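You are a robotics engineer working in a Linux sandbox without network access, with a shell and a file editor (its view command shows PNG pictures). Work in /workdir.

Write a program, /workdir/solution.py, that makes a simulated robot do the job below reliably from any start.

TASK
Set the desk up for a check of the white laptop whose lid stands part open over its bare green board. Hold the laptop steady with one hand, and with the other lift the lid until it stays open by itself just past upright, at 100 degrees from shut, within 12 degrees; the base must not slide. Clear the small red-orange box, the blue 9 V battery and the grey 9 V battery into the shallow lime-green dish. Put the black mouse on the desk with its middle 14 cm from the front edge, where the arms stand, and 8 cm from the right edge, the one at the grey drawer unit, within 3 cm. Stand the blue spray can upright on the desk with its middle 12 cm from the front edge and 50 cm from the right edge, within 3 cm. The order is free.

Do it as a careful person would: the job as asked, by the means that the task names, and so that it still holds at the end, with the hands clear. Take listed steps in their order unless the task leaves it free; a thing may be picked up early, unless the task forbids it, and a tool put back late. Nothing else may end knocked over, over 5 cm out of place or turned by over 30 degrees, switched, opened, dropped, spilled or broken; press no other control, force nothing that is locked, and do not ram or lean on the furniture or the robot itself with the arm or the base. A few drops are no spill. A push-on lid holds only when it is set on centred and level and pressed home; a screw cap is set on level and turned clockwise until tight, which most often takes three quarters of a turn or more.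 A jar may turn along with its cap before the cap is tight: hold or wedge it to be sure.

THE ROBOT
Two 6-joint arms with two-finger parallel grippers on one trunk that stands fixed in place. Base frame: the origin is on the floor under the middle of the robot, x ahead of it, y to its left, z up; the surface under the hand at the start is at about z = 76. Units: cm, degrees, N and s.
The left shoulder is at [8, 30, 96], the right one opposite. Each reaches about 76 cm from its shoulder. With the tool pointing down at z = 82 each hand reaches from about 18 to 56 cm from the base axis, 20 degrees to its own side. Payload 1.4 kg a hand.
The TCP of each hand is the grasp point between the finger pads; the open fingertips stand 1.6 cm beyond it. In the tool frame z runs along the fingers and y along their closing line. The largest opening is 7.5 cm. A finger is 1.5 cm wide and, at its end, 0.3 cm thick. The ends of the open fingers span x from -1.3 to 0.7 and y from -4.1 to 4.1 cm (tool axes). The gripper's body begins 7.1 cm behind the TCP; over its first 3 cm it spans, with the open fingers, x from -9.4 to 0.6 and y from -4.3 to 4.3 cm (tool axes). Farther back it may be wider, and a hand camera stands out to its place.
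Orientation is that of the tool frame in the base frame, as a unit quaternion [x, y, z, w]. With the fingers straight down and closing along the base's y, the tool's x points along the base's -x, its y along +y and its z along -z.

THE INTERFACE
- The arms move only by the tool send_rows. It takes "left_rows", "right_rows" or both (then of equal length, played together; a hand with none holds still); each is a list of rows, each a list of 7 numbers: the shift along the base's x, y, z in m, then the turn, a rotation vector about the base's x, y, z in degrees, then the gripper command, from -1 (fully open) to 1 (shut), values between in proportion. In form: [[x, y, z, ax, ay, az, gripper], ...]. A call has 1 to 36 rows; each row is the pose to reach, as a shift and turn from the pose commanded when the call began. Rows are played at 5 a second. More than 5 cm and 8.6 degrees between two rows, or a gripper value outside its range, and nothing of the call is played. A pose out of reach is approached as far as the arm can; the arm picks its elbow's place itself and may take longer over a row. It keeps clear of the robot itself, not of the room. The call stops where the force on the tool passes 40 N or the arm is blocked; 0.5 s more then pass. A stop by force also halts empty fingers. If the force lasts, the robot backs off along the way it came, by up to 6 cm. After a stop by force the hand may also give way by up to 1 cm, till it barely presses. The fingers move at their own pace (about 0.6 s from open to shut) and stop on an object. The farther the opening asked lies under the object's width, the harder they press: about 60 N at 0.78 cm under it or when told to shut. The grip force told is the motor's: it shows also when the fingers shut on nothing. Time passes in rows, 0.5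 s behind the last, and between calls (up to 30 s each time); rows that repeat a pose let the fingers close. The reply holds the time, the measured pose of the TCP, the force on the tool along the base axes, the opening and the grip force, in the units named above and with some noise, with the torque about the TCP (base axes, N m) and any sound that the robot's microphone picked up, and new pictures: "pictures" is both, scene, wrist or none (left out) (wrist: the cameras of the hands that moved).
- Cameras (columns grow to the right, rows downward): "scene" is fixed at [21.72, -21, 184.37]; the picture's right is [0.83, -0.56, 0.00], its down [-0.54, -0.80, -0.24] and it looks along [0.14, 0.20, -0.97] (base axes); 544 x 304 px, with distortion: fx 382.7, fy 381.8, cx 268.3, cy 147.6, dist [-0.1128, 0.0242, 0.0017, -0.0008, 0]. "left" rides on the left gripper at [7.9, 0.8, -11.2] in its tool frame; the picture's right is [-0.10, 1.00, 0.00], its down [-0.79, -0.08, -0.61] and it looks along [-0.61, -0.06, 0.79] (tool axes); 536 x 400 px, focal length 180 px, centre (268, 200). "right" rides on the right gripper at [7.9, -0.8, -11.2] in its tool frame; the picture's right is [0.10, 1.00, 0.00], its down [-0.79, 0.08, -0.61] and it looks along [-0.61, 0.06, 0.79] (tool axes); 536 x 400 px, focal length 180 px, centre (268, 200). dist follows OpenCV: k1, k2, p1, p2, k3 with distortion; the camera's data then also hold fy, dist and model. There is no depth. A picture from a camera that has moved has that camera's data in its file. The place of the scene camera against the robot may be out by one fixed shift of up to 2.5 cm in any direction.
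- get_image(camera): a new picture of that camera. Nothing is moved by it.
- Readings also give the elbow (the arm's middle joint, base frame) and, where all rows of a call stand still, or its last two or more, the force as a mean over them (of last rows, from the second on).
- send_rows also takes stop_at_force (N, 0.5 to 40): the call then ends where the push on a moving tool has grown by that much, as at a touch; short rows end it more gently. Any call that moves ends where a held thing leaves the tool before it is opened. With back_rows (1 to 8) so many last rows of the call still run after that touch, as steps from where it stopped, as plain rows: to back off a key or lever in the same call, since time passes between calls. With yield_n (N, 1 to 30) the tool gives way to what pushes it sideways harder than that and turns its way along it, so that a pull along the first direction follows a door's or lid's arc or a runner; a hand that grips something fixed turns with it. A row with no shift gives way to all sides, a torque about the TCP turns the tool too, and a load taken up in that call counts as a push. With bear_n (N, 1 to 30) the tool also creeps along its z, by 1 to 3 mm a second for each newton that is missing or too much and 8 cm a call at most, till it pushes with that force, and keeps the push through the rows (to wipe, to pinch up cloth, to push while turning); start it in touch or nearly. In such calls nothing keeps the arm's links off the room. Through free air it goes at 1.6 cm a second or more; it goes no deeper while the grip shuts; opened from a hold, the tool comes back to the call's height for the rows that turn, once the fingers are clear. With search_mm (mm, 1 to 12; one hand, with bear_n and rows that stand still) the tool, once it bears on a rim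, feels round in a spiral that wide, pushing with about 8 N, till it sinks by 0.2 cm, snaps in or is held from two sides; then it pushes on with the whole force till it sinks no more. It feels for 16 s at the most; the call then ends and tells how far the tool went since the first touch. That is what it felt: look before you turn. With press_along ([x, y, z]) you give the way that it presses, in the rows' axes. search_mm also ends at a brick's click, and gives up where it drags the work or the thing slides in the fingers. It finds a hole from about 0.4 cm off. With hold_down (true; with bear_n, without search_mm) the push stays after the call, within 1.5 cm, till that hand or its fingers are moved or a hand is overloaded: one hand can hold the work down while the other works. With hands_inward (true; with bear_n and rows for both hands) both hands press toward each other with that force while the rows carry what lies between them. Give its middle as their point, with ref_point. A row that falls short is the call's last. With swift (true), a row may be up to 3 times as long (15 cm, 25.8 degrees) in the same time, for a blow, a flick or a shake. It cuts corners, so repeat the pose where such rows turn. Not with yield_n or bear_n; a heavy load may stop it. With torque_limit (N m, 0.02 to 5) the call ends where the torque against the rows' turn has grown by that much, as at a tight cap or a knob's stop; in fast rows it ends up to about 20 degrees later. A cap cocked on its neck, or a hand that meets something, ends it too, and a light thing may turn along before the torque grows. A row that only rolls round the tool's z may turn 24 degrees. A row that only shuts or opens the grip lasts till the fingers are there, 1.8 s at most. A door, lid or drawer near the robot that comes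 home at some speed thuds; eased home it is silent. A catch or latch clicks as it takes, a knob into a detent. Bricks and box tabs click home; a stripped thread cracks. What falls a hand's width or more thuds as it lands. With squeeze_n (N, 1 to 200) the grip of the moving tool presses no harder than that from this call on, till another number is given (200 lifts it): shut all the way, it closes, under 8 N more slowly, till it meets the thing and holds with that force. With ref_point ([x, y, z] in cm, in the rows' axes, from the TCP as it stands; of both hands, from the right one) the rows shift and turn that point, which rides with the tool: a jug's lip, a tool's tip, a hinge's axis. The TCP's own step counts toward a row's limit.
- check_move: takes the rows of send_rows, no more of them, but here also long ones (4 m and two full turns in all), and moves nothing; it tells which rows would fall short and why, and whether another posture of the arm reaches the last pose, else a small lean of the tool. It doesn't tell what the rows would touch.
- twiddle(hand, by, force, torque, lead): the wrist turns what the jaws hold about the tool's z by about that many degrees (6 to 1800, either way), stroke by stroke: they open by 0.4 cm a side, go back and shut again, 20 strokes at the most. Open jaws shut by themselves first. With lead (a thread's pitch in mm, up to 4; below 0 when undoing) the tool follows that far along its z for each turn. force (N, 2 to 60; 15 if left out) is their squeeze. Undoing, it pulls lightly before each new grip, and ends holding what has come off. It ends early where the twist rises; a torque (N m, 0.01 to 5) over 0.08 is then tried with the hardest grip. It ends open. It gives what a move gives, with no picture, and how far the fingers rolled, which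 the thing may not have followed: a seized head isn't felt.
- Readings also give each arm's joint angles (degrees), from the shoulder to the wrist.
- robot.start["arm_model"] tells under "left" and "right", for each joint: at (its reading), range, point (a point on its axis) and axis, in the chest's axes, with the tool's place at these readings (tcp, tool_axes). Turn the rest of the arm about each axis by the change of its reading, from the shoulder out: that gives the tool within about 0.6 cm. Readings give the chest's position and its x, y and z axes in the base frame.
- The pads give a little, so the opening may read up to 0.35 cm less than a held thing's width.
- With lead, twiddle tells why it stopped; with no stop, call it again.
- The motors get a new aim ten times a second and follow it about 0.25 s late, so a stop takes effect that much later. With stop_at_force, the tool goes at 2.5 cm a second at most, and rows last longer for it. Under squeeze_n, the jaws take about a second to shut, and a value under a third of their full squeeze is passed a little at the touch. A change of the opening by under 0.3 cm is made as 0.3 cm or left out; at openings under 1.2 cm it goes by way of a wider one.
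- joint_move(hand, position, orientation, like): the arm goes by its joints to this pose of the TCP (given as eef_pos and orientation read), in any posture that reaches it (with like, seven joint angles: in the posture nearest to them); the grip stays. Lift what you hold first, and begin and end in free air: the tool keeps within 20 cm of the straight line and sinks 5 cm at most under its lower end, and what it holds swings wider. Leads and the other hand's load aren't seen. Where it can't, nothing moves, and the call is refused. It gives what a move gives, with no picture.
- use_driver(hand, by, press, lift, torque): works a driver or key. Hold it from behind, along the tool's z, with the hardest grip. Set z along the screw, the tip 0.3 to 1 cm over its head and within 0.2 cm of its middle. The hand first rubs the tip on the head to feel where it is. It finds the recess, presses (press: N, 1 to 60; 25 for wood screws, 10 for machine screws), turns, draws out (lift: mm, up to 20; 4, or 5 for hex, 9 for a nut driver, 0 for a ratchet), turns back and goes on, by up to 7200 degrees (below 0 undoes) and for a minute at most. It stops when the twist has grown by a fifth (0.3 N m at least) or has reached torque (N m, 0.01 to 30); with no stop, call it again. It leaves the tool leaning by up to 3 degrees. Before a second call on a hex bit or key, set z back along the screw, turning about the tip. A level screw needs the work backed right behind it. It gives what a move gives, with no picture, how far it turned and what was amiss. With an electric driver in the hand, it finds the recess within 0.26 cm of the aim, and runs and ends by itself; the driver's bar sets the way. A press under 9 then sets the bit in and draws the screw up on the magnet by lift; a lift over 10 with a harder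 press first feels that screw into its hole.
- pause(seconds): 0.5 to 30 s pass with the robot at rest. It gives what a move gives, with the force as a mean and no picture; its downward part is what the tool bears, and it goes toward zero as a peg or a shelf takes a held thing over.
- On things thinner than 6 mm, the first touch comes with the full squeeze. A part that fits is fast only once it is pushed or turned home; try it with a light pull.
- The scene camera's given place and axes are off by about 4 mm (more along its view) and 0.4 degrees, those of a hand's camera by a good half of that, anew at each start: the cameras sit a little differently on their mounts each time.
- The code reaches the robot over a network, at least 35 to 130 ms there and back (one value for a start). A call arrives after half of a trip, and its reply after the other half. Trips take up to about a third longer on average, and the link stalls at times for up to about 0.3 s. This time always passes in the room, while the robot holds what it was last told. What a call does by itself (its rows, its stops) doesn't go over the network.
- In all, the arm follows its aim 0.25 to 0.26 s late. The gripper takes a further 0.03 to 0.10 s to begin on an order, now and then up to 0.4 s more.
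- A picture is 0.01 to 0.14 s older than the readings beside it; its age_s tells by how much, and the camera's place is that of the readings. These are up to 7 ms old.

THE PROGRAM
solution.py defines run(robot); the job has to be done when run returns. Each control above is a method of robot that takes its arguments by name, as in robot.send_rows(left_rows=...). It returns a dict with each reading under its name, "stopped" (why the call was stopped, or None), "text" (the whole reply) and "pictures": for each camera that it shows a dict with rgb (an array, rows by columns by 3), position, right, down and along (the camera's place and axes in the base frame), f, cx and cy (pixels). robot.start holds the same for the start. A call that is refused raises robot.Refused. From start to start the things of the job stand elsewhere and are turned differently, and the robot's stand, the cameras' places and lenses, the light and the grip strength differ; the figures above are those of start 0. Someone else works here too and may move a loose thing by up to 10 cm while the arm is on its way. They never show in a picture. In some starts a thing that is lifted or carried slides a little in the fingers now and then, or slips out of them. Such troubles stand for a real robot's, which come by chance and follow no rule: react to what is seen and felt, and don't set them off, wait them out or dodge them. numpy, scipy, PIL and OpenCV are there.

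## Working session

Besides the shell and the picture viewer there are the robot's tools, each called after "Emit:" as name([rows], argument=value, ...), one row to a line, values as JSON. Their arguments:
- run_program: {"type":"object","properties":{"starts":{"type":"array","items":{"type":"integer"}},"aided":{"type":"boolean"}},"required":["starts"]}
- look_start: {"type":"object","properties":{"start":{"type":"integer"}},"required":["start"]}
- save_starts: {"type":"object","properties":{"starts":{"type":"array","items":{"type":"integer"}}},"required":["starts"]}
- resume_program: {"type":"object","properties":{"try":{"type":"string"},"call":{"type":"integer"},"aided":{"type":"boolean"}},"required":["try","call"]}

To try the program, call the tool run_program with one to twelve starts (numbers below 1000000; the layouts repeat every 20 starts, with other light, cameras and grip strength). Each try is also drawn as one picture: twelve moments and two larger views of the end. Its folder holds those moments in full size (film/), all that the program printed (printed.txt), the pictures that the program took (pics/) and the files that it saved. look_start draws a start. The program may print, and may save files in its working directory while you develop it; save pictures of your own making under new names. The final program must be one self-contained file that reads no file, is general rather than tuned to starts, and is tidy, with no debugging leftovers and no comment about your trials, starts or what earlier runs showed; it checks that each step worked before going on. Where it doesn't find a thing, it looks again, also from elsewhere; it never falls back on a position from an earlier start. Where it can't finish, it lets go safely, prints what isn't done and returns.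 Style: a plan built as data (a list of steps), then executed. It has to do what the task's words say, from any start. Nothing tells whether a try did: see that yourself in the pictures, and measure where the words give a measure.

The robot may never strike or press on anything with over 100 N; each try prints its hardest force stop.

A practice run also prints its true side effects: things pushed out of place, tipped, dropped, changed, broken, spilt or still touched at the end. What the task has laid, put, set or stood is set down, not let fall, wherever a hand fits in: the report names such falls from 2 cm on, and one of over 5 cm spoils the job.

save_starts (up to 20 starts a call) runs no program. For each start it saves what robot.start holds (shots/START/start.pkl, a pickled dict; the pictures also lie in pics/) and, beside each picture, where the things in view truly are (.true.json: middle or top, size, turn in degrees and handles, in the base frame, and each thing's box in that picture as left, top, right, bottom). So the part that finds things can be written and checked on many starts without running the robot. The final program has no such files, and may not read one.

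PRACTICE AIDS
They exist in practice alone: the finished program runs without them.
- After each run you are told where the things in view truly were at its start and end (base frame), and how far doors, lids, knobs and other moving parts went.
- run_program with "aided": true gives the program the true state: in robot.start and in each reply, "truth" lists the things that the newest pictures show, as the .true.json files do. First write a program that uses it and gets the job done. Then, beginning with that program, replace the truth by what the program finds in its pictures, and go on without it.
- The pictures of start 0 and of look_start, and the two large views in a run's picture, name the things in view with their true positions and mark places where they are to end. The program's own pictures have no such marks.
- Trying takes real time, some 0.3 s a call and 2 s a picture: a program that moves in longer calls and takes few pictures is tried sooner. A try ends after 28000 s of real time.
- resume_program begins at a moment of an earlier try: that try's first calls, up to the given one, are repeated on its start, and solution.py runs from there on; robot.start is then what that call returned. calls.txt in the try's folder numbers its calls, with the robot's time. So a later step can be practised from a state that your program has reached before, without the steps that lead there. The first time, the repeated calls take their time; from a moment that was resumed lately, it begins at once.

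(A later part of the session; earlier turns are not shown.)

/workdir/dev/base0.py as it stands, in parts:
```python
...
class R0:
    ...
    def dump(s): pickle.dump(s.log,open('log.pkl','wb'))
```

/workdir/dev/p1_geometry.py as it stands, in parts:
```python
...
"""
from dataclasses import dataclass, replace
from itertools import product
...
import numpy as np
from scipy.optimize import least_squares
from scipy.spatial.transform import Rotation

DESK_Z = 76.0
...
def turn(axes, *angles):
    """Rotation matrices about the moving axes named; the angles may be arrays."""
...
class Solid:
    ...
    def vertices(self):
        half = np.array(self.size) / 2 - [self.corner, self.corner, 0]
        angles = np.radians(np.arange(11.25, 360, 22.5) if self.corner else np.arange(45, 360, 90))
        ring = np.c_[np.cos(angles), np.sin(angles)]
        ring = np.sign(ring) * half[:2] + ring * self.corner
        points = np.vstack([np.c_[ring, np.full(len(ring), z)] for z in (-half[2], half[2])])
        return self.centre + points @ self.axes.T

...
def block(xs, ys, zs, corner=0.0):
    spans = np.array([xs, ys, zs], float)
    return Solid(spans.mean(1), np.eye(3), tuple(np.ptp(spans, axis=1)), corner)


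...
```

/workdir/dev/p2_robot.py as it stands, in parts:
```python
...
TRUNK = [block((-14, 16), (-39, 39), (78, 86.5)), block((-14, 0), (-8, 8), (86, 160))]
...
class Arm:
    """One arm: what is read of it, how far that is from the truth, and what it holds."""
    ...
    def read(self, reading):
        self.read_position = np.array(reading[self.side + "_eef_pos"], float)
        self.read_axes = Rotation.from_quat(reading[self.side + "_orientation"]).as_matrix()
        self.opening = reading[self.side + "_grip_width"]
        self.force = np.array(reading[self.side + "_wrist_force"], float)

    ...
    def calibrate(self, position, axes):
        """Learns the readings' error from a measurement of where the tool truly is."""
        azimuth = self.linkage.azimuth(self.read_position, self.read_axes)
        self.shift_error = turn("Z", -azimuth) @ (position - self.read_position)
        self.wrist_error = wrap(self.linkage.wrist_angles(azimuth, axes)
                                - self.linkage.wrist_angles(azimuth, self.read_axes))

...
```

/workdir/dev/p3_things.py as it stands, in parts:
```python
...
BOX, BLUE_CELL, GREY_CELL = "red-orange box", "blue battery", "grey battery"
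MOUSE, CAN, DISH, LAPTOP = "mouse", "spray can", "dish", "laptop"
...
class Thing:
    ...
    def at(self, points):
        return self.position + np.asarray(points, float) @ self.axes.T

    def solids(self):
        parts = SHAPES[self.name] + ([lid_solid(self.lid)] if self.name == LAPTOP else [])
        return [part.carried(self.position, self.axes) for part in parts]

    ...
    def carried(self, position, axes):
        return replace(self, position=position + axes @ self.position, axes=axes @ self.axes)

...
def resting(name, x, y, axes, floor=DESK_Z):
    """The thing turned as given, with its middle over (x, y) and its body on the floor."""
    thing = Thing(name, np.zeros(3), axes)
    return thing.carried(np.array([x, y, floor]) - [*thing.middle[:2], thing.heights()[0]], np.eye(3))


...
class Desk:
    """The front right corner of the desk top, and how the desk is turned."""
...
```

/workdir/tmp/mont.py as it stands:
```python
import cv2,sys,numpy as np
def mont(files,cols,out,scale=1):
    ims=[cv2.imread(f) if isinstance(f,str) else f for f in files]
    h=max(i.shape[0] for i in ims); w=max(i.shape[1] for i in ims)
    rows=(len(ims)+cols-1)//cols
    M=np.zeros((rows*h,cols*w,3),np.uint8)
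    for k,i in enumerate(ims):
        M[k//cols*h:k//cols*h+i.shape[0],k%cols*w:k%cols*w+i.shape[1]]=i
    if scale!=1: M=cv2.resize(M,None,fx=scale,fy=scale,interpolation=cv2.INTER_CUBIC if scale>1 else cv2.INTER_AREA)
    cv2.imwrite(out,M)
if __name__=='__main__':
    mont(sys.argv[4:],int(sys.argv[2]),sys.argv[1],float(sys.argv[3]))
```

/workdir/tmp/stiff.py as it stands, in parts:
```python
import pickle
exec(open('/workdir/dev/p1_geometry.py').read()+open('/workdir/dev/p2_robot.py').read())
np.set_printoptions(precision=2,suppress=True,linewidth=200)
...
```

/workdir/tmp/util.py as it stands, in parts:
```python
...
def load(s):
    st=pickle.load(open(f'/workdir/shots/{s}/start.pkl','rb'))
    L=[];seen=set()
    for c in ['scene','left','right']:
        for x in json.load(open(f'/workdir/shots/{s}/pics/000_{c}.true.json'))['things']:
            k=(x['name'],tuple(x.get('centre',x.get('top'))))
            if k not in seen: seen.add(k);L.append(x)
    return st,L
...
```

View /workdir/tmp/a.png

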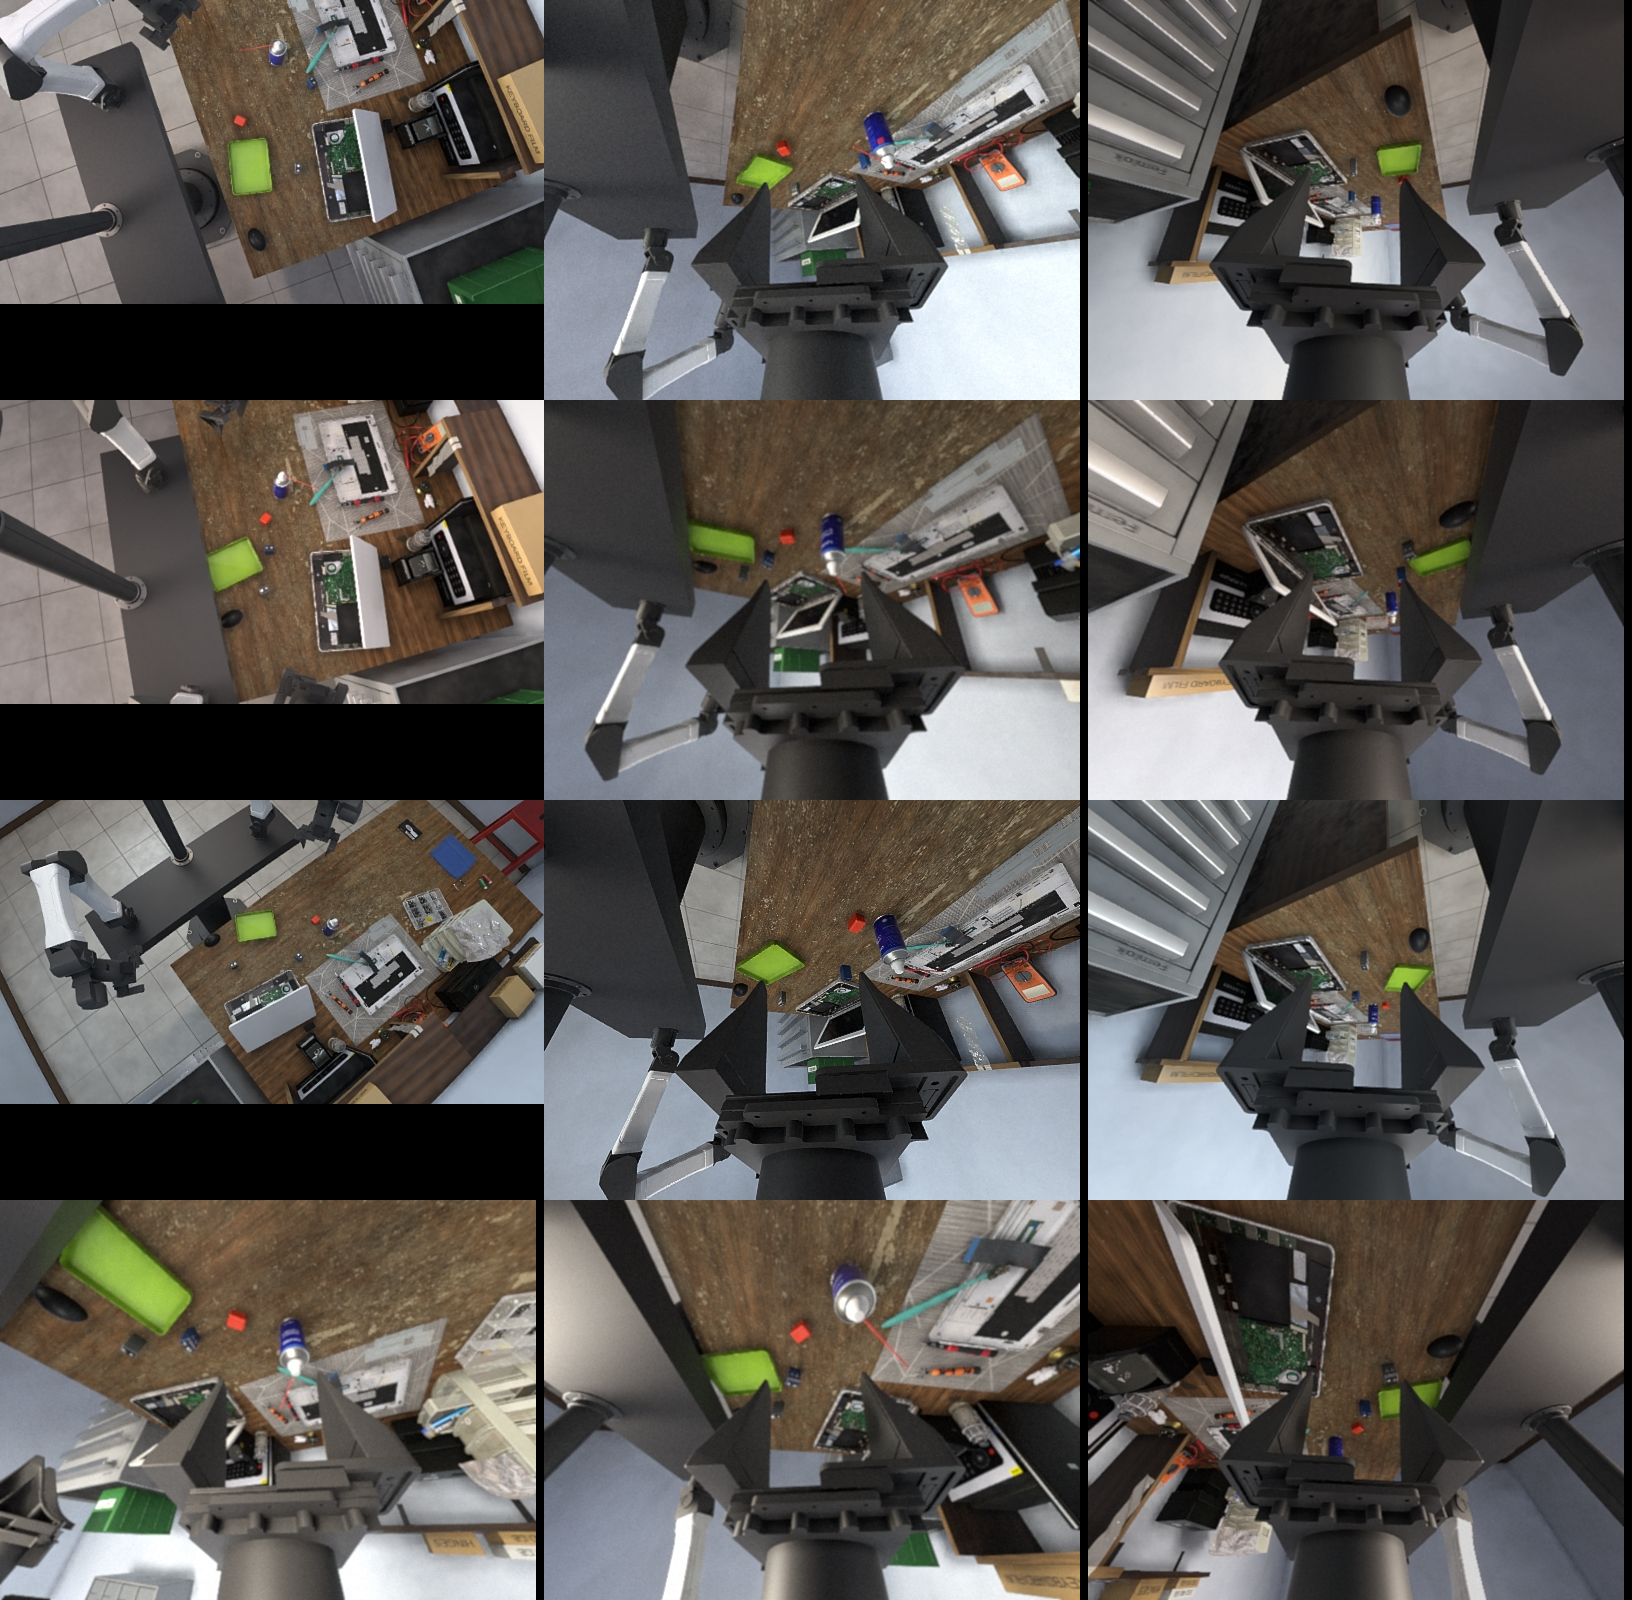

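```bash
cd /workdir; cat > dev/p4a_view.py <<'E'


# ---------------------------------------------------------------- pictures

MAP_STEP, PATCH = 0.25, 12
DESK_MAP = np.stack(np.meshgrid(np.arange(10, 72, MAP_STEP), np.arange(-44, 64, MAP_STEP), [DESK_Z],
                                indexing="ij"), -1)[:, :, 0]
BALL = np.array([v for v in product((-1, 0, 1), repeat=3) if any(v)], float)
BALL /= np.linalg.norm(BALL, axis=1, keepdims=True)


def ramp(values, zero, one):
    return np.clip((values - zero) / (one - zero), 0, 1)


class View:
    """One picture with its camera."""

    def __init__(self, picture):
        self.position = np.array(picture["position"], float)
        axes = np.array([picture[key] for key in ("right", "down", "along")]).T
        self.axes = Rotation.from_matrix(axes).as_matrix()
        self.focal = np.array([picture["f"], picture.get("fy", picture["f"])])
        self.centre = np.array([picture["cx"], picture["cy"]])
        self.distortion = picture.get("dist", np.zeros(5))
        rgb = picture["rgb"].astype(np.float32)
        self.light = np.log(rgb.mean(-1) + 8)
        red, green, blue = np.moveaxis(np.log(cv2.GaussianBlur(rgb, (0, 0), 0.7) + 8), -1, 0)
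        self.warmth, self.greenness = red - blue, green - (red + blue) / 2
        self.wood = (self.warmth > 0.22) & (red > green) & (red - green < 0.65)
        self.hidden = np.zeros(self.light.shape, bool)

    def project(self, points):
        local = (points - self.position) @ self.axes
        flat = np.clip(local[..., :2] / np.maximum(local[..., 2:], 0.01), -40, 40)
        k1, k2, p1, p2, k3 = self.distortion
        x, y = np.moveaxis(flat, -1, 0)
        r = np.minimum(x * x + y * y, 2)
        bent = np.stack([2 * p1 * x * y + p2 * (r + 2 * x * x), 2 * p2 * x * y + p1 * (r + 2 * y * y)], -1)
        return (flat * (1 + r * (k1 + r * (k2 + r * k3)))[..., None] + bent) * self.focal + self.centre

    def sample(self, image, points):
        """The image's values at points in the room; zero outside the picture."""
        pixels = np.moveaxis(self.project(points)[..., ::-1], -1, 0)
        return map_coordinates(image.astype(np.float32), pixels, order=1)

    def outline(self, hulls, grow=0):
        """The pixels that show any of these convex sets of points."""
        mask = np.zeros(self.light.shape, np.uint8)
        for points in hulls:
            depth = (points - self.position) @ self.axes[:, 2] - 0.5
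            near, far = depth <= 0, depth > 0
            share = (depth[far, None] / (depth[far, None] - depth[near]))[..., None]
            cuts = points[far, None] + share * (points[near] - points[far, None])
            if far.any():
                pixels = self.project(np.vstack([points[far], cuts.reshape(-1, 3)]))
                cv2.fillConvexPoly(mask, cv2.convexHull(np.int32(pixels * 4)), 1, shift=2)
        return cv2.dilate(mask, np.ones((2 * grow + 1,) * 2)) > 0

    def hide(self, balls, solids):
        """Marks what these balls and solids cover as not to be judged."""
        balls = balls[np.linalg.norm(balls[:, :3] - self.position, axis=1) > balls[:, 3] + 2.5]
        hulls = [ball[:3] + 1.15 * ball[3] * BALL for ball in balls]
        self.hidden |= self.outline(hulls + [solid.vertices() for solid in solids], 3)

    def moved(self, change, pivot):
        """The same picture from a camera that is shifted, and turned about the pivot."""
        view, rotation = copy(self), Rotation.from_rotvec(change[3:], degrees=True).as_matrix()
        view.position = pivot + change[:3] + rotation @ (self.position - pivot)
        view.axes = rotation @ self.axes
        return view

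    def grain(self, blur):
        """The wood grain of the desk top as seen from straight above, and where it shows."""
        shown = self.sample(cv2.erode(np.uint8(self.wood & ~self.hidden), np.ones((3, 3))), DESK_MAP) > 0.5
        weight = np.float32(shown)
        light = self.sample(cv2.GaussianBlur(self.light, (0, 0), blur), DESK_MAP) * weight
        fine, coarse = (cv2.GaussianBlur(light, (0, 0), s) / (cv2.GaussianBlur(weight, (0, 0), s) + 1e-3)
                        for s in (1, 5))
        return (fine - coarse) * weight, shown


def grain_matches(view, reference, reach):
    """Pairs of desk points: where the view places a patch of grain, and where the reference does."""
    grain, shown = view.grain(0.7)
    wide, pairs = PATCH + reach, []
    for i, j in product(*(range(wide, size - wide, 10) for size in grain.shape)):
        patch = np.s_[i - PATCH:i + PATCH + 1, j - PATCH:j + PATCH + 1]
        if shown[patch].mean() < 0.8 or np.linalg.norm(DESK_MAP[i, j] - view.position) > 55:
            continue
        fit = cv2.matchTemplate(reference[i - wide:i + wide + 1, j - wide:j + wide + 1], grain[patch],
                                cv2.TM_CCOEFF_NORMED)
        a, b = np.unravel_index(fit.argmax(), fit.shape)
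        if fit[a, b] > 0.45 and 0 < min(a, b) and max(a, b) < 2 * reach:
            between = [(p - r) / (2 * (p + r - 2 * q) - 1e-9)
                       for p, q, r in (fit[a - 1:a + 2, b], fit[a, b - 1:b + 2])]
            shift = np.r_[a - reach + between[0], b - reach + between[1], 0] * MAP_STEP
            pairs.append((DESK_MAP[i, j], DESK_MAP[i, j] + shift))
    return np.array(pairs).reshape(-1, 2, 3)


def align(view, reference, pivot, doubt):
    """The shift and turn that lay a hand's view on the scene camera's grain; None if unsure."""
    change = np.zeros(6)
    for reach, scales in ((22, (1.0, 0.3)), (7, (0.2,)), (3, (0.15,))):
        current = view.moved(change, pivot)
        pairs = grain_matches(current, reference, reach)
        if len(pairs) < 8:
            return None
        rays = (pairs[:, 0] - current.position) @ current.axes

        def misses(trial):
            camera = view.moved(trial, pivot)
            ways = rays @ camera.axes.T
            hits = camera.position + ways * (DESK_Z - camera.position[2]) / ways[:, 2:]
            return np.r_[(hits - pairs[:, 1])[:, :2].ravel(), 0.15 * trial / doubt]

        for scale in scales:
            change = least_squares(misses, change, loss="cauchy", f_scale=scale).x
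    agree = np.linalg.norm(misses(change)[:-6].reshape(-1, 2), axis=1) < 0.3
    align.info = (agree.sum(), len(agree))
    return change if agree.sum() >= 12 and agree.mean() > 0.6 else None
E
python3 - <<'E'
s=open('/workdir/dev/p1_geometry.py').read()
s=s.replace("from dataclasses import","from copy import copy\nfrom dataclasses import").replace("from scipy.optimize import least_squares\n","from scipy.ndimage import map_coordinates\nfrom scipy.optimize import least_squares\nfrom scipy.spatial import ConvexHull\n")
open('/workdir/dev/p1_geometry.py','w').write(s)
E
cat > tmp/ds.py <<'E'
import sys; sys.path.insert(0,'/workdir/tmp')
from util import *
import time
exec(''.join(open(f).read() for f in sorted(glob.glob('/workdir/dev/p[1-5]*.py'))))
def truth(T):
    out={}; cells=[]
    for x in T:
        n=x['name']
        if 'centre' not in x or 'yaw' not in x: continue
        c=x['centre']; m={'small orange box':BOX,'wireless mouse':MOUSE,'green parts dish':DISH,'contact cleaner can':CAN,'opened laptop':LAPTOP}.get(n)
        if m: out[m]=resting(m,c[0],c[1],turn('Z',x['yaw']+{LAPTOP:90,CAN:180}.get(m,0)))
        if n=='9 V battery': cells.append(x)
    lap=out[LAPTOP]; lap.lid=55
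    for x in cells:
        m=BLUE_CELL if x['centre'][1]>lap.position[1]+14 else GREY_CELL
        out[m]=resting(m,*x['centre'][:2],turn('Z',x['yaw']))
    return out,Desk(lap.position-[36.2,19.7,0],0.)
def sets():
    "yield (tag, start, reading, {cam:picture}, truth list)"
    for f in sorted(glob.glob('/workdir/runs/006_start*/log.pkl')):
        L=pickle.load(open(f,'rb')); s=int(f.split('start')[1].split('/')[0]); k=0; pics={}
        for n,kw,r in L:
            if n=='send_rows': last=r
            if n=='get_image':
                pics.update(r['pictures'])
                if len(pics)==3: yield f'{s}.{k}',L[0][2],last,pics,load(s)[1]; k+=1; pics={}
def starts(r=range(40)):
    for s in r:
        st,T=load(s); yield f'{s}.s',st,st,st['pictures'],T
E
cat > tmp/t3.py <<'E'
from ds import *
for tag,st,rd,pics,T in list(sets())+list(starts(range(20,40))):
    A={s:Arm(s,st) for s in('left','right')}
    for a in A.values(): a.read(rd)
    if tag[-1] in '0s': ref=View(pics['scene']).grain(.3)[0]
    o=[tag]
    for s,a in A.items():
        t=time.time(); align.info=None; c=align(View(pics[s]),ref,a.read_position,np.array([2,2,1,5,5,5.])); o+=[c,align.info and tuple(map(int,align.info))]
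    print(*o,round(time.time()-t,2),pics['left']['f'])
E
cd tmp; python3 t3.py
```

```text
1.0 [-0.26  1.98  0.53  1.85 -3.94  0.06] (139, 141) [0.53 1.69 0.05 4.12 0.89 0.29] (59, 65) 0.13 179.7
1.1 [-0.29  0.95  0.63 -0.78 -4.05  0.13] (175, 178) [ 0.22  0.5  -0.33  1.72  3.1   0.83] (79, 80) 0.13 179.7
1.2 [ 0.2   1.01  0.54 -1.25 -4.07  0.21] (107, 109) [ 0.15  0.4  -0.29  1.69  3.61  0.16] (82, 86) 0.14 179.7
2.0 [ 0.59  1.4   0.15 -1.6  -0.06  1.43] (123, 125) [-0.46  1.45 -0.19 -0.96 -0.55 -2.28] (54, 61) 0.14 179.7
2.1 [ 0.58  1.59 -0.06 -1.28  0.06  1.56] (189, 195) [ 0.04  1.87 -0.03  0.08 -2.72 -2.99] (85, 91) 0.15 179.7
2.2 [ 0.17  1.49 -0.18 -1.16  0.23  1.89] (105, 109) [-0.29  1.85  0.05 -0.74 -2.54 -3.06] (95, 105) 0.15 179.7
3.0 [-1.79 -2.3  -0.27 -2.82  2.47  2.61] (116, 116) [-1.18 -1.26 -0.18  2.19  2.67  2.26] (92, 102) 0.15 179.7
3.1 [-1.69 -1.33 -0.49 -1.5   2.55  2.69] (165, 167) [-1.51 -2.75 -0.21 -0.99  4.4   2.59] (95, 98) 0.15 179.7
3.2 [-1.89 -0.97 -0.29 -0.2   3.06  3.29] (105, 105) [-1.08 -2.77 -0.05 -1.02  4.26  2.45] (121, 125) 0.16 179.7
4.0 [-0.91 -1.53 -0.02  1.75 -0.84 -0.62] (162, 165) [-0.93 -2.02  0.47 -3.62 -4.47  2.58] (59, 65) 0.14 179.7
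4.1 [-0.62 -1.47  0.2   1.63 -2.   -0.29] (199, 203) [-0.56 -1.25  0.66 -0.6  -5.01  2.27] (102, 109) 0.15 179.7
4.2 [-0.65 -1.95  0.26  1.56 -2.29 -0.6 ] (102, 108) [-0.69 -1.01  0.47  0.25 -5.24  2.6 ] (75, 81) 0.14 179.7
5.0 [ 0.29 -1.3  -0.2  -1.91  0.04  1.12] (136, 141) [-0.09 -0.69 -0.35 -0.13 -0.15 -2.73] (68, 74) 0.15 179.7
5.1 [ 0.35 -0.69 -0.38 -1.33  0.63  1.1 ] (150, 156) [ 0.28 -0.27 -0.06  0.2  -2.08 -3.68] (109, 114) 0.16 179.7
5.2 [ 0.09 -0.62 -0.32 -1.01  1.05  1.58] (119, 123) [-0.02 -0.28 -0.24 -0.38 -1.87 -3.43] (95, 100) 0.14 179.7
6.0 [-0.71  1.22 -0.39  2.21 -0.75 -2.47] (131, 132) [-0.82  1.09 -0.02  0.5  -0.57  2.16] (74, 76) 0.14 179.7
6.1 [-0.45  1.58 -0.26  2.26 -1.   -2.32] (187, 188) [-1.25  0.55 -0.13 -0.3   0.46  2.38] (98, 99) 0.15 179.7
6.2 [-0.51  1.18 -0.19  2.05 -1.6  -2.53] (108, 109) [-0.81  0.63  0.05  0.12  0.38  2.19] (105, 107) 0.15 179.7
20.s [ 1.47  0.26 -0.25 -0.16  1.02  2.41] (146, 146) [ 1.35  0.29  0.06  0.28 -2.1   2.88] (83, 86) 0.14 179.7
21.s [-0.08 -0.37  0.17  0.21 -3.97 -0.23] (123, 128) [-0.01 -0.36 -0.17  2.91  3.01 -0.27] (82, 87) 0.14 179.7
22.s [-2.61  1.92 -0.12 -1.14 -0.38  2.21] (145, 147) [-2.48  1.47  0.13 -1.38 -2.22 -2.67] (81, 84) 0.14 179.7
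23.s [-0.89 -0.69  0.36 -1.2   1.85  2.94] (73, 78) [-0.72 -0.57 -0.32  1.02  4.36  2.57] (106, 107) 0.15 179.7
24.s [ 1.23 -0.39 -0.17  1.93 -0.92 -1.26] (132, 134) [ 1.13 -0.69 -0.21 -1.37 -4.23  2.86] (48, 51) 0.13 179.7
25.s [ 0.49  0.41 -0.41 -1.35  0.42  1.57] (84, 88) [ 0.16  0.03 -0.17 -1.08 -2.4  -2.95] (80, 86) 0.15 179.7
26.s [ 0.53  0.77  0.04  1.6  -0.51 -2.67] (114, 122) [ 0.53  0.65 -0.17  0.7   0.7   2.33] (83, 91) 0.15 179.7
27.s [ 1.23 -0.21 -0.44  1.07  2.31 -2.71] (117, 117) [ 1.03 -0.25  0.04  0.36 -2.68 -0.08] (60, 68) 0.14 179.7
28.s [-1.51  2.    0.02 -0.67  1.62 -1.94] (147, 151) [-1.49  1.4   0.15 -1.03 -0.74  1.93] (93, 98) 0.15 179.7
29.s [ 1.2  -0.53  0.28  1.1  -4.93  1.21] (154, 157) [ 1.09 -0.67  0.15  1.01 -2.55 -4.01] (57, 63) 0.13 179.7
30.s [ 1.05 -0.26 -0.3   2.07 -0.33  1.5 ] (113, 115) [ 1.59 -0.33 -0.1  -0.65 -1.91 -0.91] (65, 72) 0.14 179.7
31.s [ 1.12  1.09 -0.34 -0.81  4.05 -0.89] (138, 139) [ 1.16  1.45 -0.23 -0.67  4.62  2.24] (70, 71) 0.13 179.7
32.s [-2.37  0.34  0.5  -1.8   0.79  1.79] (126, 130) [-1.91 -0.47  0.6  -0.32  1.19  4.53] (41, 47) 0.13 179.7
33.s [-2.38 -0.86 -0.2  -1.36 -4.02  1.4 ] (106, 107) [-2.21 -1.15 -0.29  1.34  3.26 -3.81] (77, 83) 0.15 179.7
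34.s [ 1.47  0.31 -0.09  0.89 -1.38  0.12] (90, 92) [ 1.49 -0.    0.12  1.07 -1.47 -1.17] (57, 61) 0.13 179.7
35.s [-0.4  -1.52 -0.36  1.11  0.73 -4.38] (98, 102) [-0.12 -1.12 -0.36 -0.71  2.38 -2.71] (81, 82) 0.15 179.7
36.s [-0.07  1.02  0.36 -4.41  0.76  2.91] (138, 140) [ 0.02  0.46 -0.44 -1.58  3.29 -0.56] (65, 66) 0.13 179.7
37.s [ 1.47 -0.78 -0.19 -1.14  0.42 -0.73] (136, 139) [ 1.61 -0.91 -0.08  1.09 -0.66 -0.11] (63, 72) 0.14 179.7
38.s [-0.26 -1.3  -0.24 -0.53 -1.71  0.83] (143, 145) [-0.54 -1.25 -0.28 -0.38  0.22 -3.24] (63, 64) 0.14 179.7
39.s [ 0.4   0.99  0.12 -1.25  4.03  1.34] (139, 141) [ 0.71  1.14  0.23 -2.45  0.07  0.47] (85, 90) 0.15 179.7
```

```bash
cd /workdir/tmp; cat > t4.py <<'E'
from ds import *
from mont import mont
for s in (1,3,6,21,23,30):
    st,_=load(s); a=Arm('left',st); v=View(st['pictures']['left']); print(s,(v.position-a.read_position)@a.read_axes,v.axes[:,2]@a.read_axes,v.focal,v.centre,list(st['pictures']['left']))
D={};crops={n:[] for n in(BLUE_CELL,GREY_CELL,CAN,MOUSE)}
ALL=[]
for tag,st,rd,pics,T in list(sets())+list(starts(range(40))):
    A={s:Arm(s,st) for s in('left','right')}
    for a in A.values(): a.read(rd)
    V={c:View(p) for c,p in pics.items()}
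    th,desk=truth(T)
    if tag[-1] in '0s':
        # scene shift from box and dish centroids
        v=V['scene']; rgb=pics['scene']['rgb'].astype(float)+8; sh=[]
        E={DISH:ramp(v.greenness,.25,.45),BOX:ramp(np.log(rgb[...,0]/rgb[...,1]),.6,.9)}
        best=[]
        for dx,dy in product(np.arange(-3.5,3.6,.2),repeat=2):
            best.append((sum(v.sample(E[n],P+[dx,dy,0]).mean() for n,P in((BOX,th[BOX].balls()[:,:3]),(DISH,th[DISH].at([[x,y,1.5] for x in(-7.3,-3,3,7.3) for y in(-5.3,-2,2,5.3)])))),dx,dy))
        best=np.array(best); sh=-best[best[:,0]>best[:,0].max()-.03,1:].mean(0)
    V['scene'].position[:2]+=sh
    if tag[-1] in '0s': ref=V['scene'].grain(.3)[0]
    for s,a in A.items():
        c=align(V[s],ref,a.read_position,np.array([2,2,1,5,5,5.])); V[s]=V[s].moved(c,a.read_position)
        a.calibrate(a.read_position+c[:3],Rotation.from_rotvec(c[3:],degrees=True).as_matrix()@a.read_axes)
    for c,v in V.items():
        v.hide(np.vstack([a.balls() for a in A.values()]),TRUNK)
        ALL.append((tag,c,pics[c],v.position,v.axes,v.hidden,sh))
pickle.dump(ALL,open('all.pkl','wb'))
ims=[]
for tag,c,p,pos,ax,hid,sh in ALL[18:24]:
    v=View(p); v.position,v.axes=pos,ax; th,desk=truth(load(int(tag.split('.')[0]))[1]); im=p['rgb'].copy()
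    cs=cv2.findContours(np.uint8(hid),cv2.RETR_LIST,cv2.CHAIN_APPROX_NONE)[0]; cv2.drawContours(im,cs,-1,(255,255,0))
    for t in th.values():
        for so in t.solids(): cv2.polylines(im,[cv2.convexHull(np.int32(v.project(so.vertices())*4))],True,(0,255,255),1,shift=2)
    ims.append(im[...,::-1])
mont(ims,3,'a.png')
E
python3 t4.py
```

```text
1 [  8.1    0.74 -11.3 ] [-0.61 -0.06  0.79] [179.7 179.7] [268. 200.] ['position', 'right', 'down', 'along', 'f', 'cx', 'cy', 'age_s', 'rgb']
3 [  7.78   0.72 -11.35] [-0.61 -0.06  0.79] [179.7 179.7] [268. 200.] ['position', 'right', 'down', 'along', 'f', 'cx', 'cy', 'age_s', 'rgb']
6 [  8.1    0.64 -11.33] [-0.61 -0.06  0.79] [179.7 179.7] [268. 200.] ['position', 'right', 'down', 'along', 'f', 'cx', 'cy', 'age_s', 'rgb']
21 [  7.88   0.9  -11.29] [-0.61 -0.06  0.79] [179.7 179.7] [268. 200.] ['position', 'right', 'down', 'along', 'f', 'cx', 'cy', 'age_s', 'rgb']
23 [  7.84   0.73 -11.31] [-0.61 -0.06  0.79] [179.7 179.7] [268. 200.] ['position', 'right', 'down', 'along', 'f', 'cx', 'cy', 'age_s', 'rgb']
30 [  8.09   0.9  -11.34] [-0.61 -0.06  0.79] [179.7 179.7] [268. 200.] ['position', 'right', 'down', 'along', 'f', 'cx', 'cy', 'age_s', 'rgb']
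```

View /workdir/tmp/a.png

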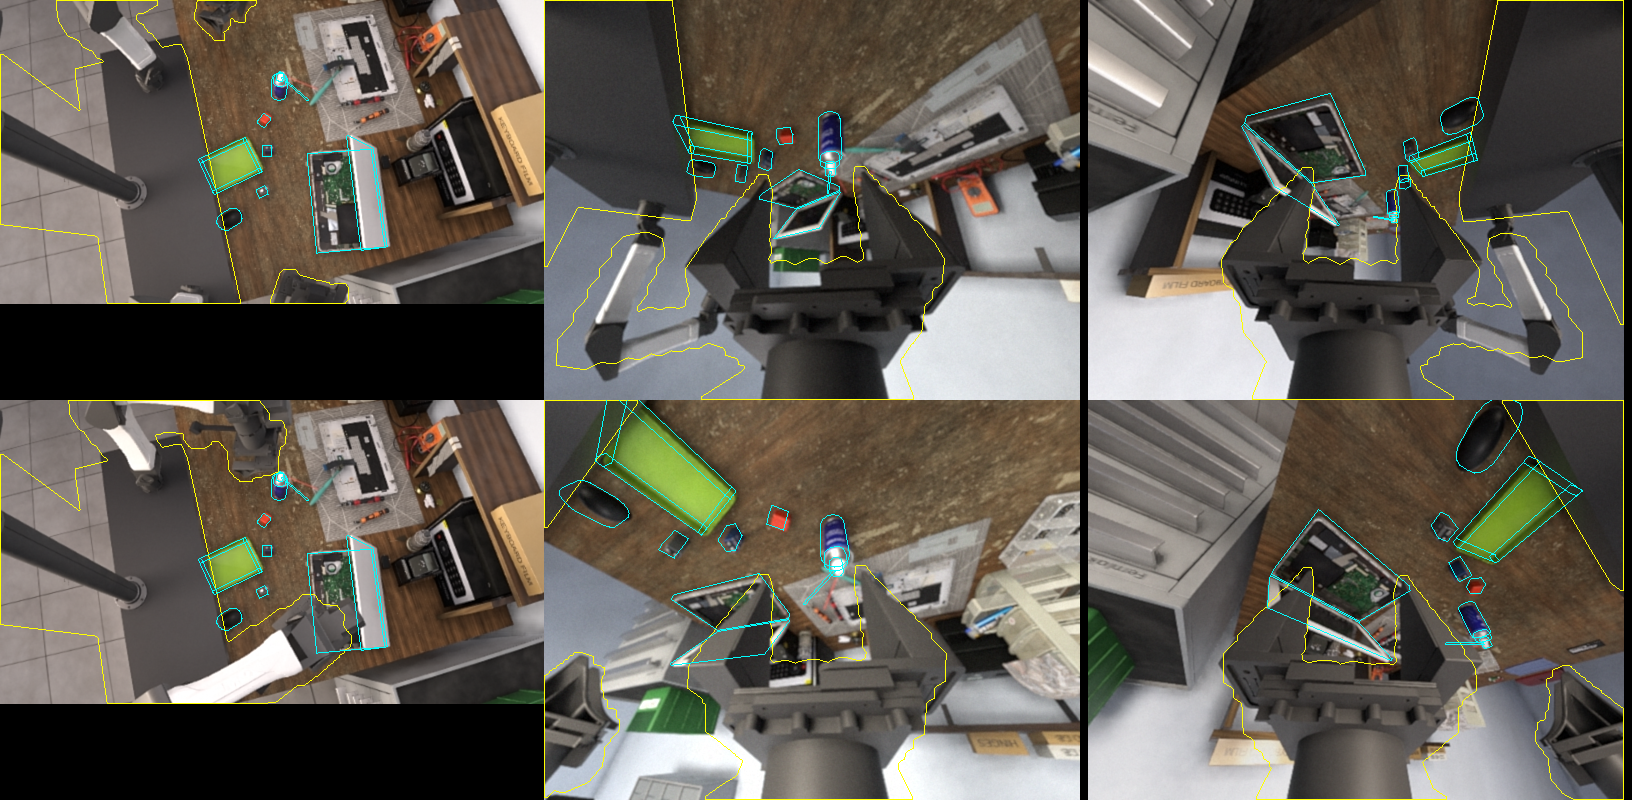

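```bash
cd /workdir/tmp; cat > t5.py <<'E'
from ds import *
from mont import mont
ims=[]
for s in (1,3,6,21,23,26,4,30):
  for side in('left','right'):
    st,_=load(s); a=Arm(side,st); v=View(st['pictures'][side]); im=(255*(st['pictures'][side]['rgb']/255.)**.6).astype(np.uint8)
    S=2; im=cv2.resize(im,None,fx=S,fy=S,interpolation=cv2.INTER_CUBIC)
    for P in([.7,3.75,1.6],[.7,-3.75,1.6],[.7,3.75,-5],[.7,-3.75,-5],[.7,6,-6.1],[.7,-6,-6.1]):
        u=(v.project(a.read_position+a.read_axes@P)+.5)*S; cv2.circle(im,tuple(np.int32(u)),2,(255,0,0),-1)
    cv2.putText(im,f'{s}{side} {(v.position-a.read_position)@a.read_axes}',(230,320),0,.5,(255,255,0))
    ims.append(cv2.resize(im[300:660,220:860,::-1],None,fx=.63,fy=.63,interpolation=cv2.INTER_AREA))
mont(ims,4,'a.png')
E
python3 t5.py
```

```text
(no output)
```

View /workdir/tmp/a.png

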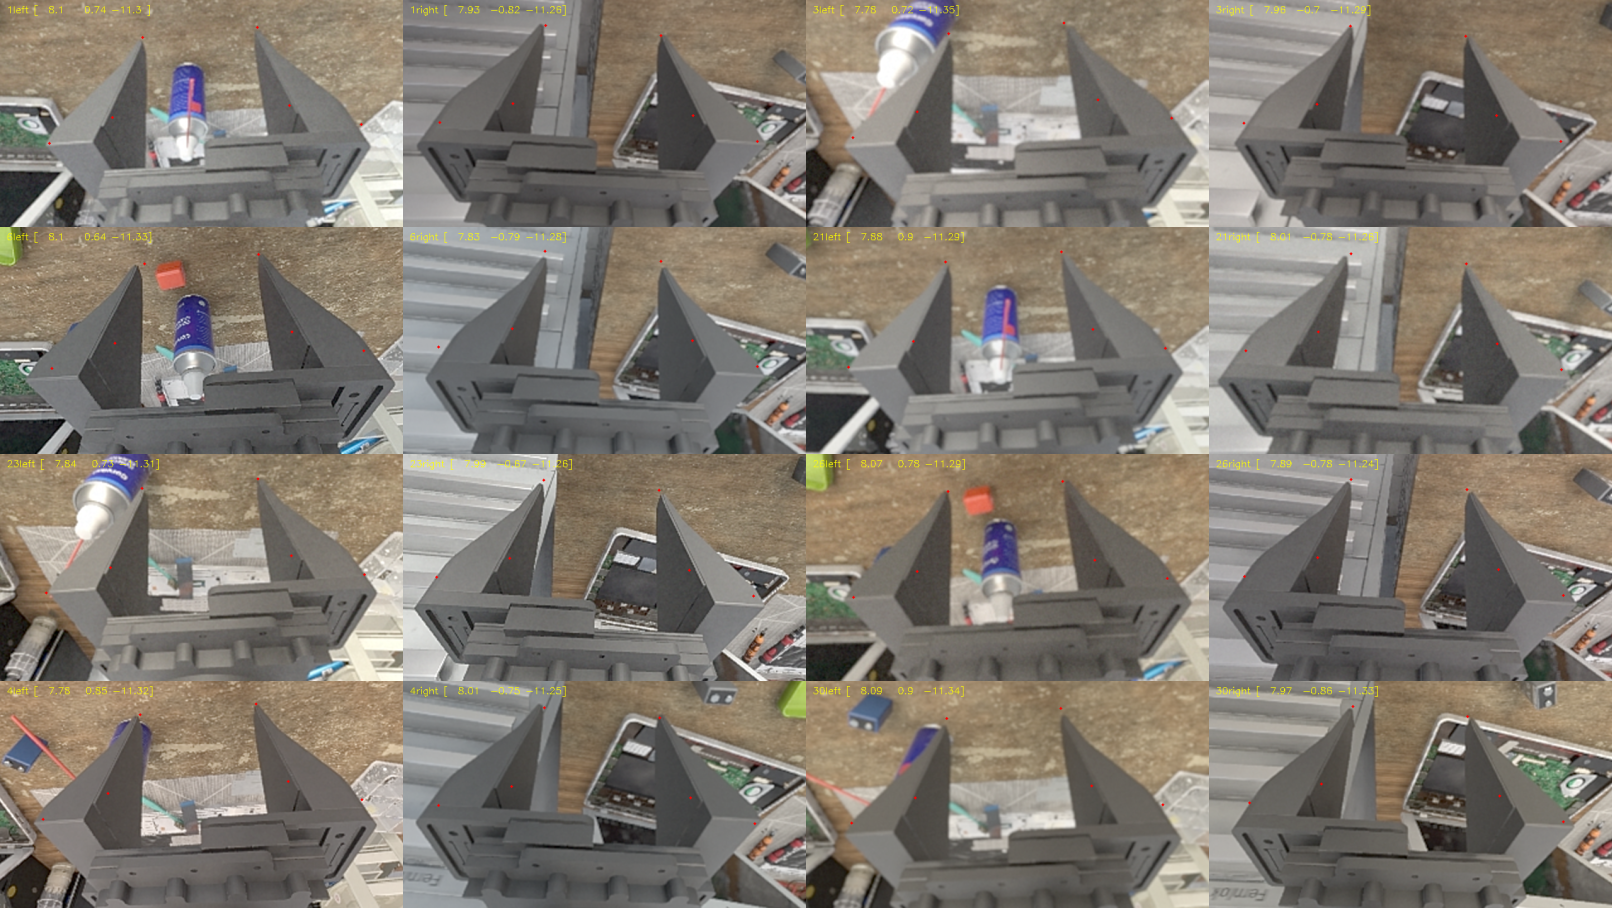

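```bash
cd /workdir/tmp; cat > t6.py <<'E'
from ds import *
from mont import mont
ALL=pickle.load(open('all.pkl','rb'))
D={}; crops=[]; W=[]
for tag,c,p,pos,ax,hid,sh in ALL:
    v=View(p); v.position,v.axes,v.hidden=pos,ax,hid; th,desk=truth(load(int(tag.split('.')[0]))[1])
    M={n:v.outline([s.vertices() for s in t.solids()]) for n,t in th.items()}
    strip=v.outline([block((20,45),(-28,40),(76,76)).vertices()])&~hid
    m=strip&v.wood
    F=np.stack([v.light,v.warmth,v.greenness],-1); ref=np.median(F[m],0); W.append(ref)
    G=F-ref; G[...,1]=v.warmth/ref[1]
    anyo=np.sum([cv2.dilate(np.uint8(x),np.ones((5,5))) for x in M.values()],0)
    k=('s' if c=='scene' else 'h')
    strip=v.outline([block((1,33),(1,75),(0,0)).carried(desk.corner,np.eye(3)).vertices()])&~hid
    D.setdefault(('desk',k),[]).append(G[strip&(anyo==0)][::20])
    for n,t in th.items():
        if n==LAPTOP: continue
        m=v.outline([s.vertices() for s in t.solids()[:4 if n==DISH else 1]])
        m=(cv2.erode(np.uint8(m),np.ones((3,3) if n!=MOUSE else (7,7)))>0)&~hid&(anyo==1)
        if m.sum()>4:
            D.setdefault((n,k),[]).append(G[m][np.random.randint(0,m.sum(),50)])
            if n in(BLUE_CELL,GREY_CELL) and int(tag.split('.')[0])%3==0:
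                u=np.int32(v.project(t.middle)); r=int(max(9,4*v.focal[0]/((t.middle-v.position)@v.axes[:,2])))
                cr=p['rgb'][max(u[1]-r,0):u[1]+r,max(u[0]-r,0):u[0]+r]; crops.append((n,k,cv2.resize(cr[...,::-1],(80,80),interpolation=cv2.INTER_CUBIC)))
print('desk ref',np.percentile(W,[0,5,50,95,100],axis=0).T)
for k in sorted(D):
    X=np.vstack(D[k]); print(k,*[nm+str(np.percentile(X[:,i],[1,10,50,90,99])) for i,nm in enumerate((' L',' w',' g'))])
crops.sort(key=lambda x:x[:2]); mont([x[2] for x in crops],20,'a.png')
E
python3 t6.py
```

```text
desk ref [[4.23 4.29 4.48 4.73 4.86]
 [0.4  0.45 0.52 0.61 0.68]
 [0.01 0.02 0.04 0.06 0.08]]
('blue battery', 'h')  L[-1.12 -0.73 -0.33  0.18  0.72]  w[-2.01 -1.65 -0.65  0.44  1.04]  g[-0.33 -0.15 -0.1  -0.04  0.01]
('blue battery', 's')  L[-0.68 -0.41 -0.08  0.46  0.86]  w[-1.33 -0.63 -0.16  0.22  0.79]  g[-0.16 -0.12 -0.07 -0.05 -0.03]
('desk', 'h')  L[-0.35 -0.17  0.01  0.21  0.54]  w[0.71 0.86 1.   1.16 1.8 ]  g[-0.03 -0.02  0.    0.02  0.64]
('desk', 's')  L[-0.3  -0.14  0.03  0.21  0.59]  w[0.71 0.86 1.   1.14 1.41]  g[-0.03 -0.01  0.    0.02  0.52]
('dish', 'h')  L[-1.02 -0.66 -0.03  0.45  0.58]  w[0.83 1.22 1.73 2.12 2.41]  g[0.01 0.28 0.62 0.75 0.86]
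('dish', 's')  L[-0.44 -0.12  0.25  0.45  0.61]  w[0.91 1.15 1.34 1.54 1.8 ]  g[0.1  0.37 0.48 0.56 0.64]
('grey battery', 'h')  L[-0.95 -0.68 -0.23  0.34  0.89]  w[-0.2  -0.04  0.19  0.68  1.07]  g[-0.07 -0.05 -0.03 -0.01  0.02]
('grey battery', 's')  L[-0.64 -0.27  0.08  0.73  1.05]  w[-0.13 -0.03  0.15  0.54  0.93]  g[-0.05 -0.05 -0.04 -0.02 -0.  ]
('mouse', 'h')  L[-1.68 -1.3  -0.72 -0.1   0.12]  w[-0.32 -0.15  0.14  0.98  1.3 ]  g[-0.09 -0.06 -0.04 -0.01  0.05]
('mouse', 's')  L[-1.29 -1.04 -0.72 -0.32 -0.11]  w[-0.3  -0.15  0.04  0.22  0.71]  g[-0.07 -0.06 -0.04 -0.02  0.  ]
('red-orange box', 'h')  L[-0.86 -0.53  0.08  0.43  0.53]  w[0.95 1.59 2.5  3.3  3.89]  g[-0.45 -0.43 -0.37 -0.14 -0.  ]
('red-orange box', 's')  L[-0.45 -0.05  0.38  0.52  0.58]  w[1.14 1.57 2.23 2.74 3.11]  g[-0.42 -0.4  -0.34 -0.24 -0.08]
('spray can', 'h')  L[-1.23 -0.8  -0.34  0.48  1.08]  w[-2.53 -1.88 -0.76  0.26  0.88]  g[-0.8  -0.56 -0.33 -0.03  0.  ]
('spray can', 's')  L[-0.66 -0.41  0.19  0.92  1.12]  w[-1.66 -1.08 -0.03  0.23  0.65]  g[-0.52 -0.4  -0.06 -0.03 -0.01]
```

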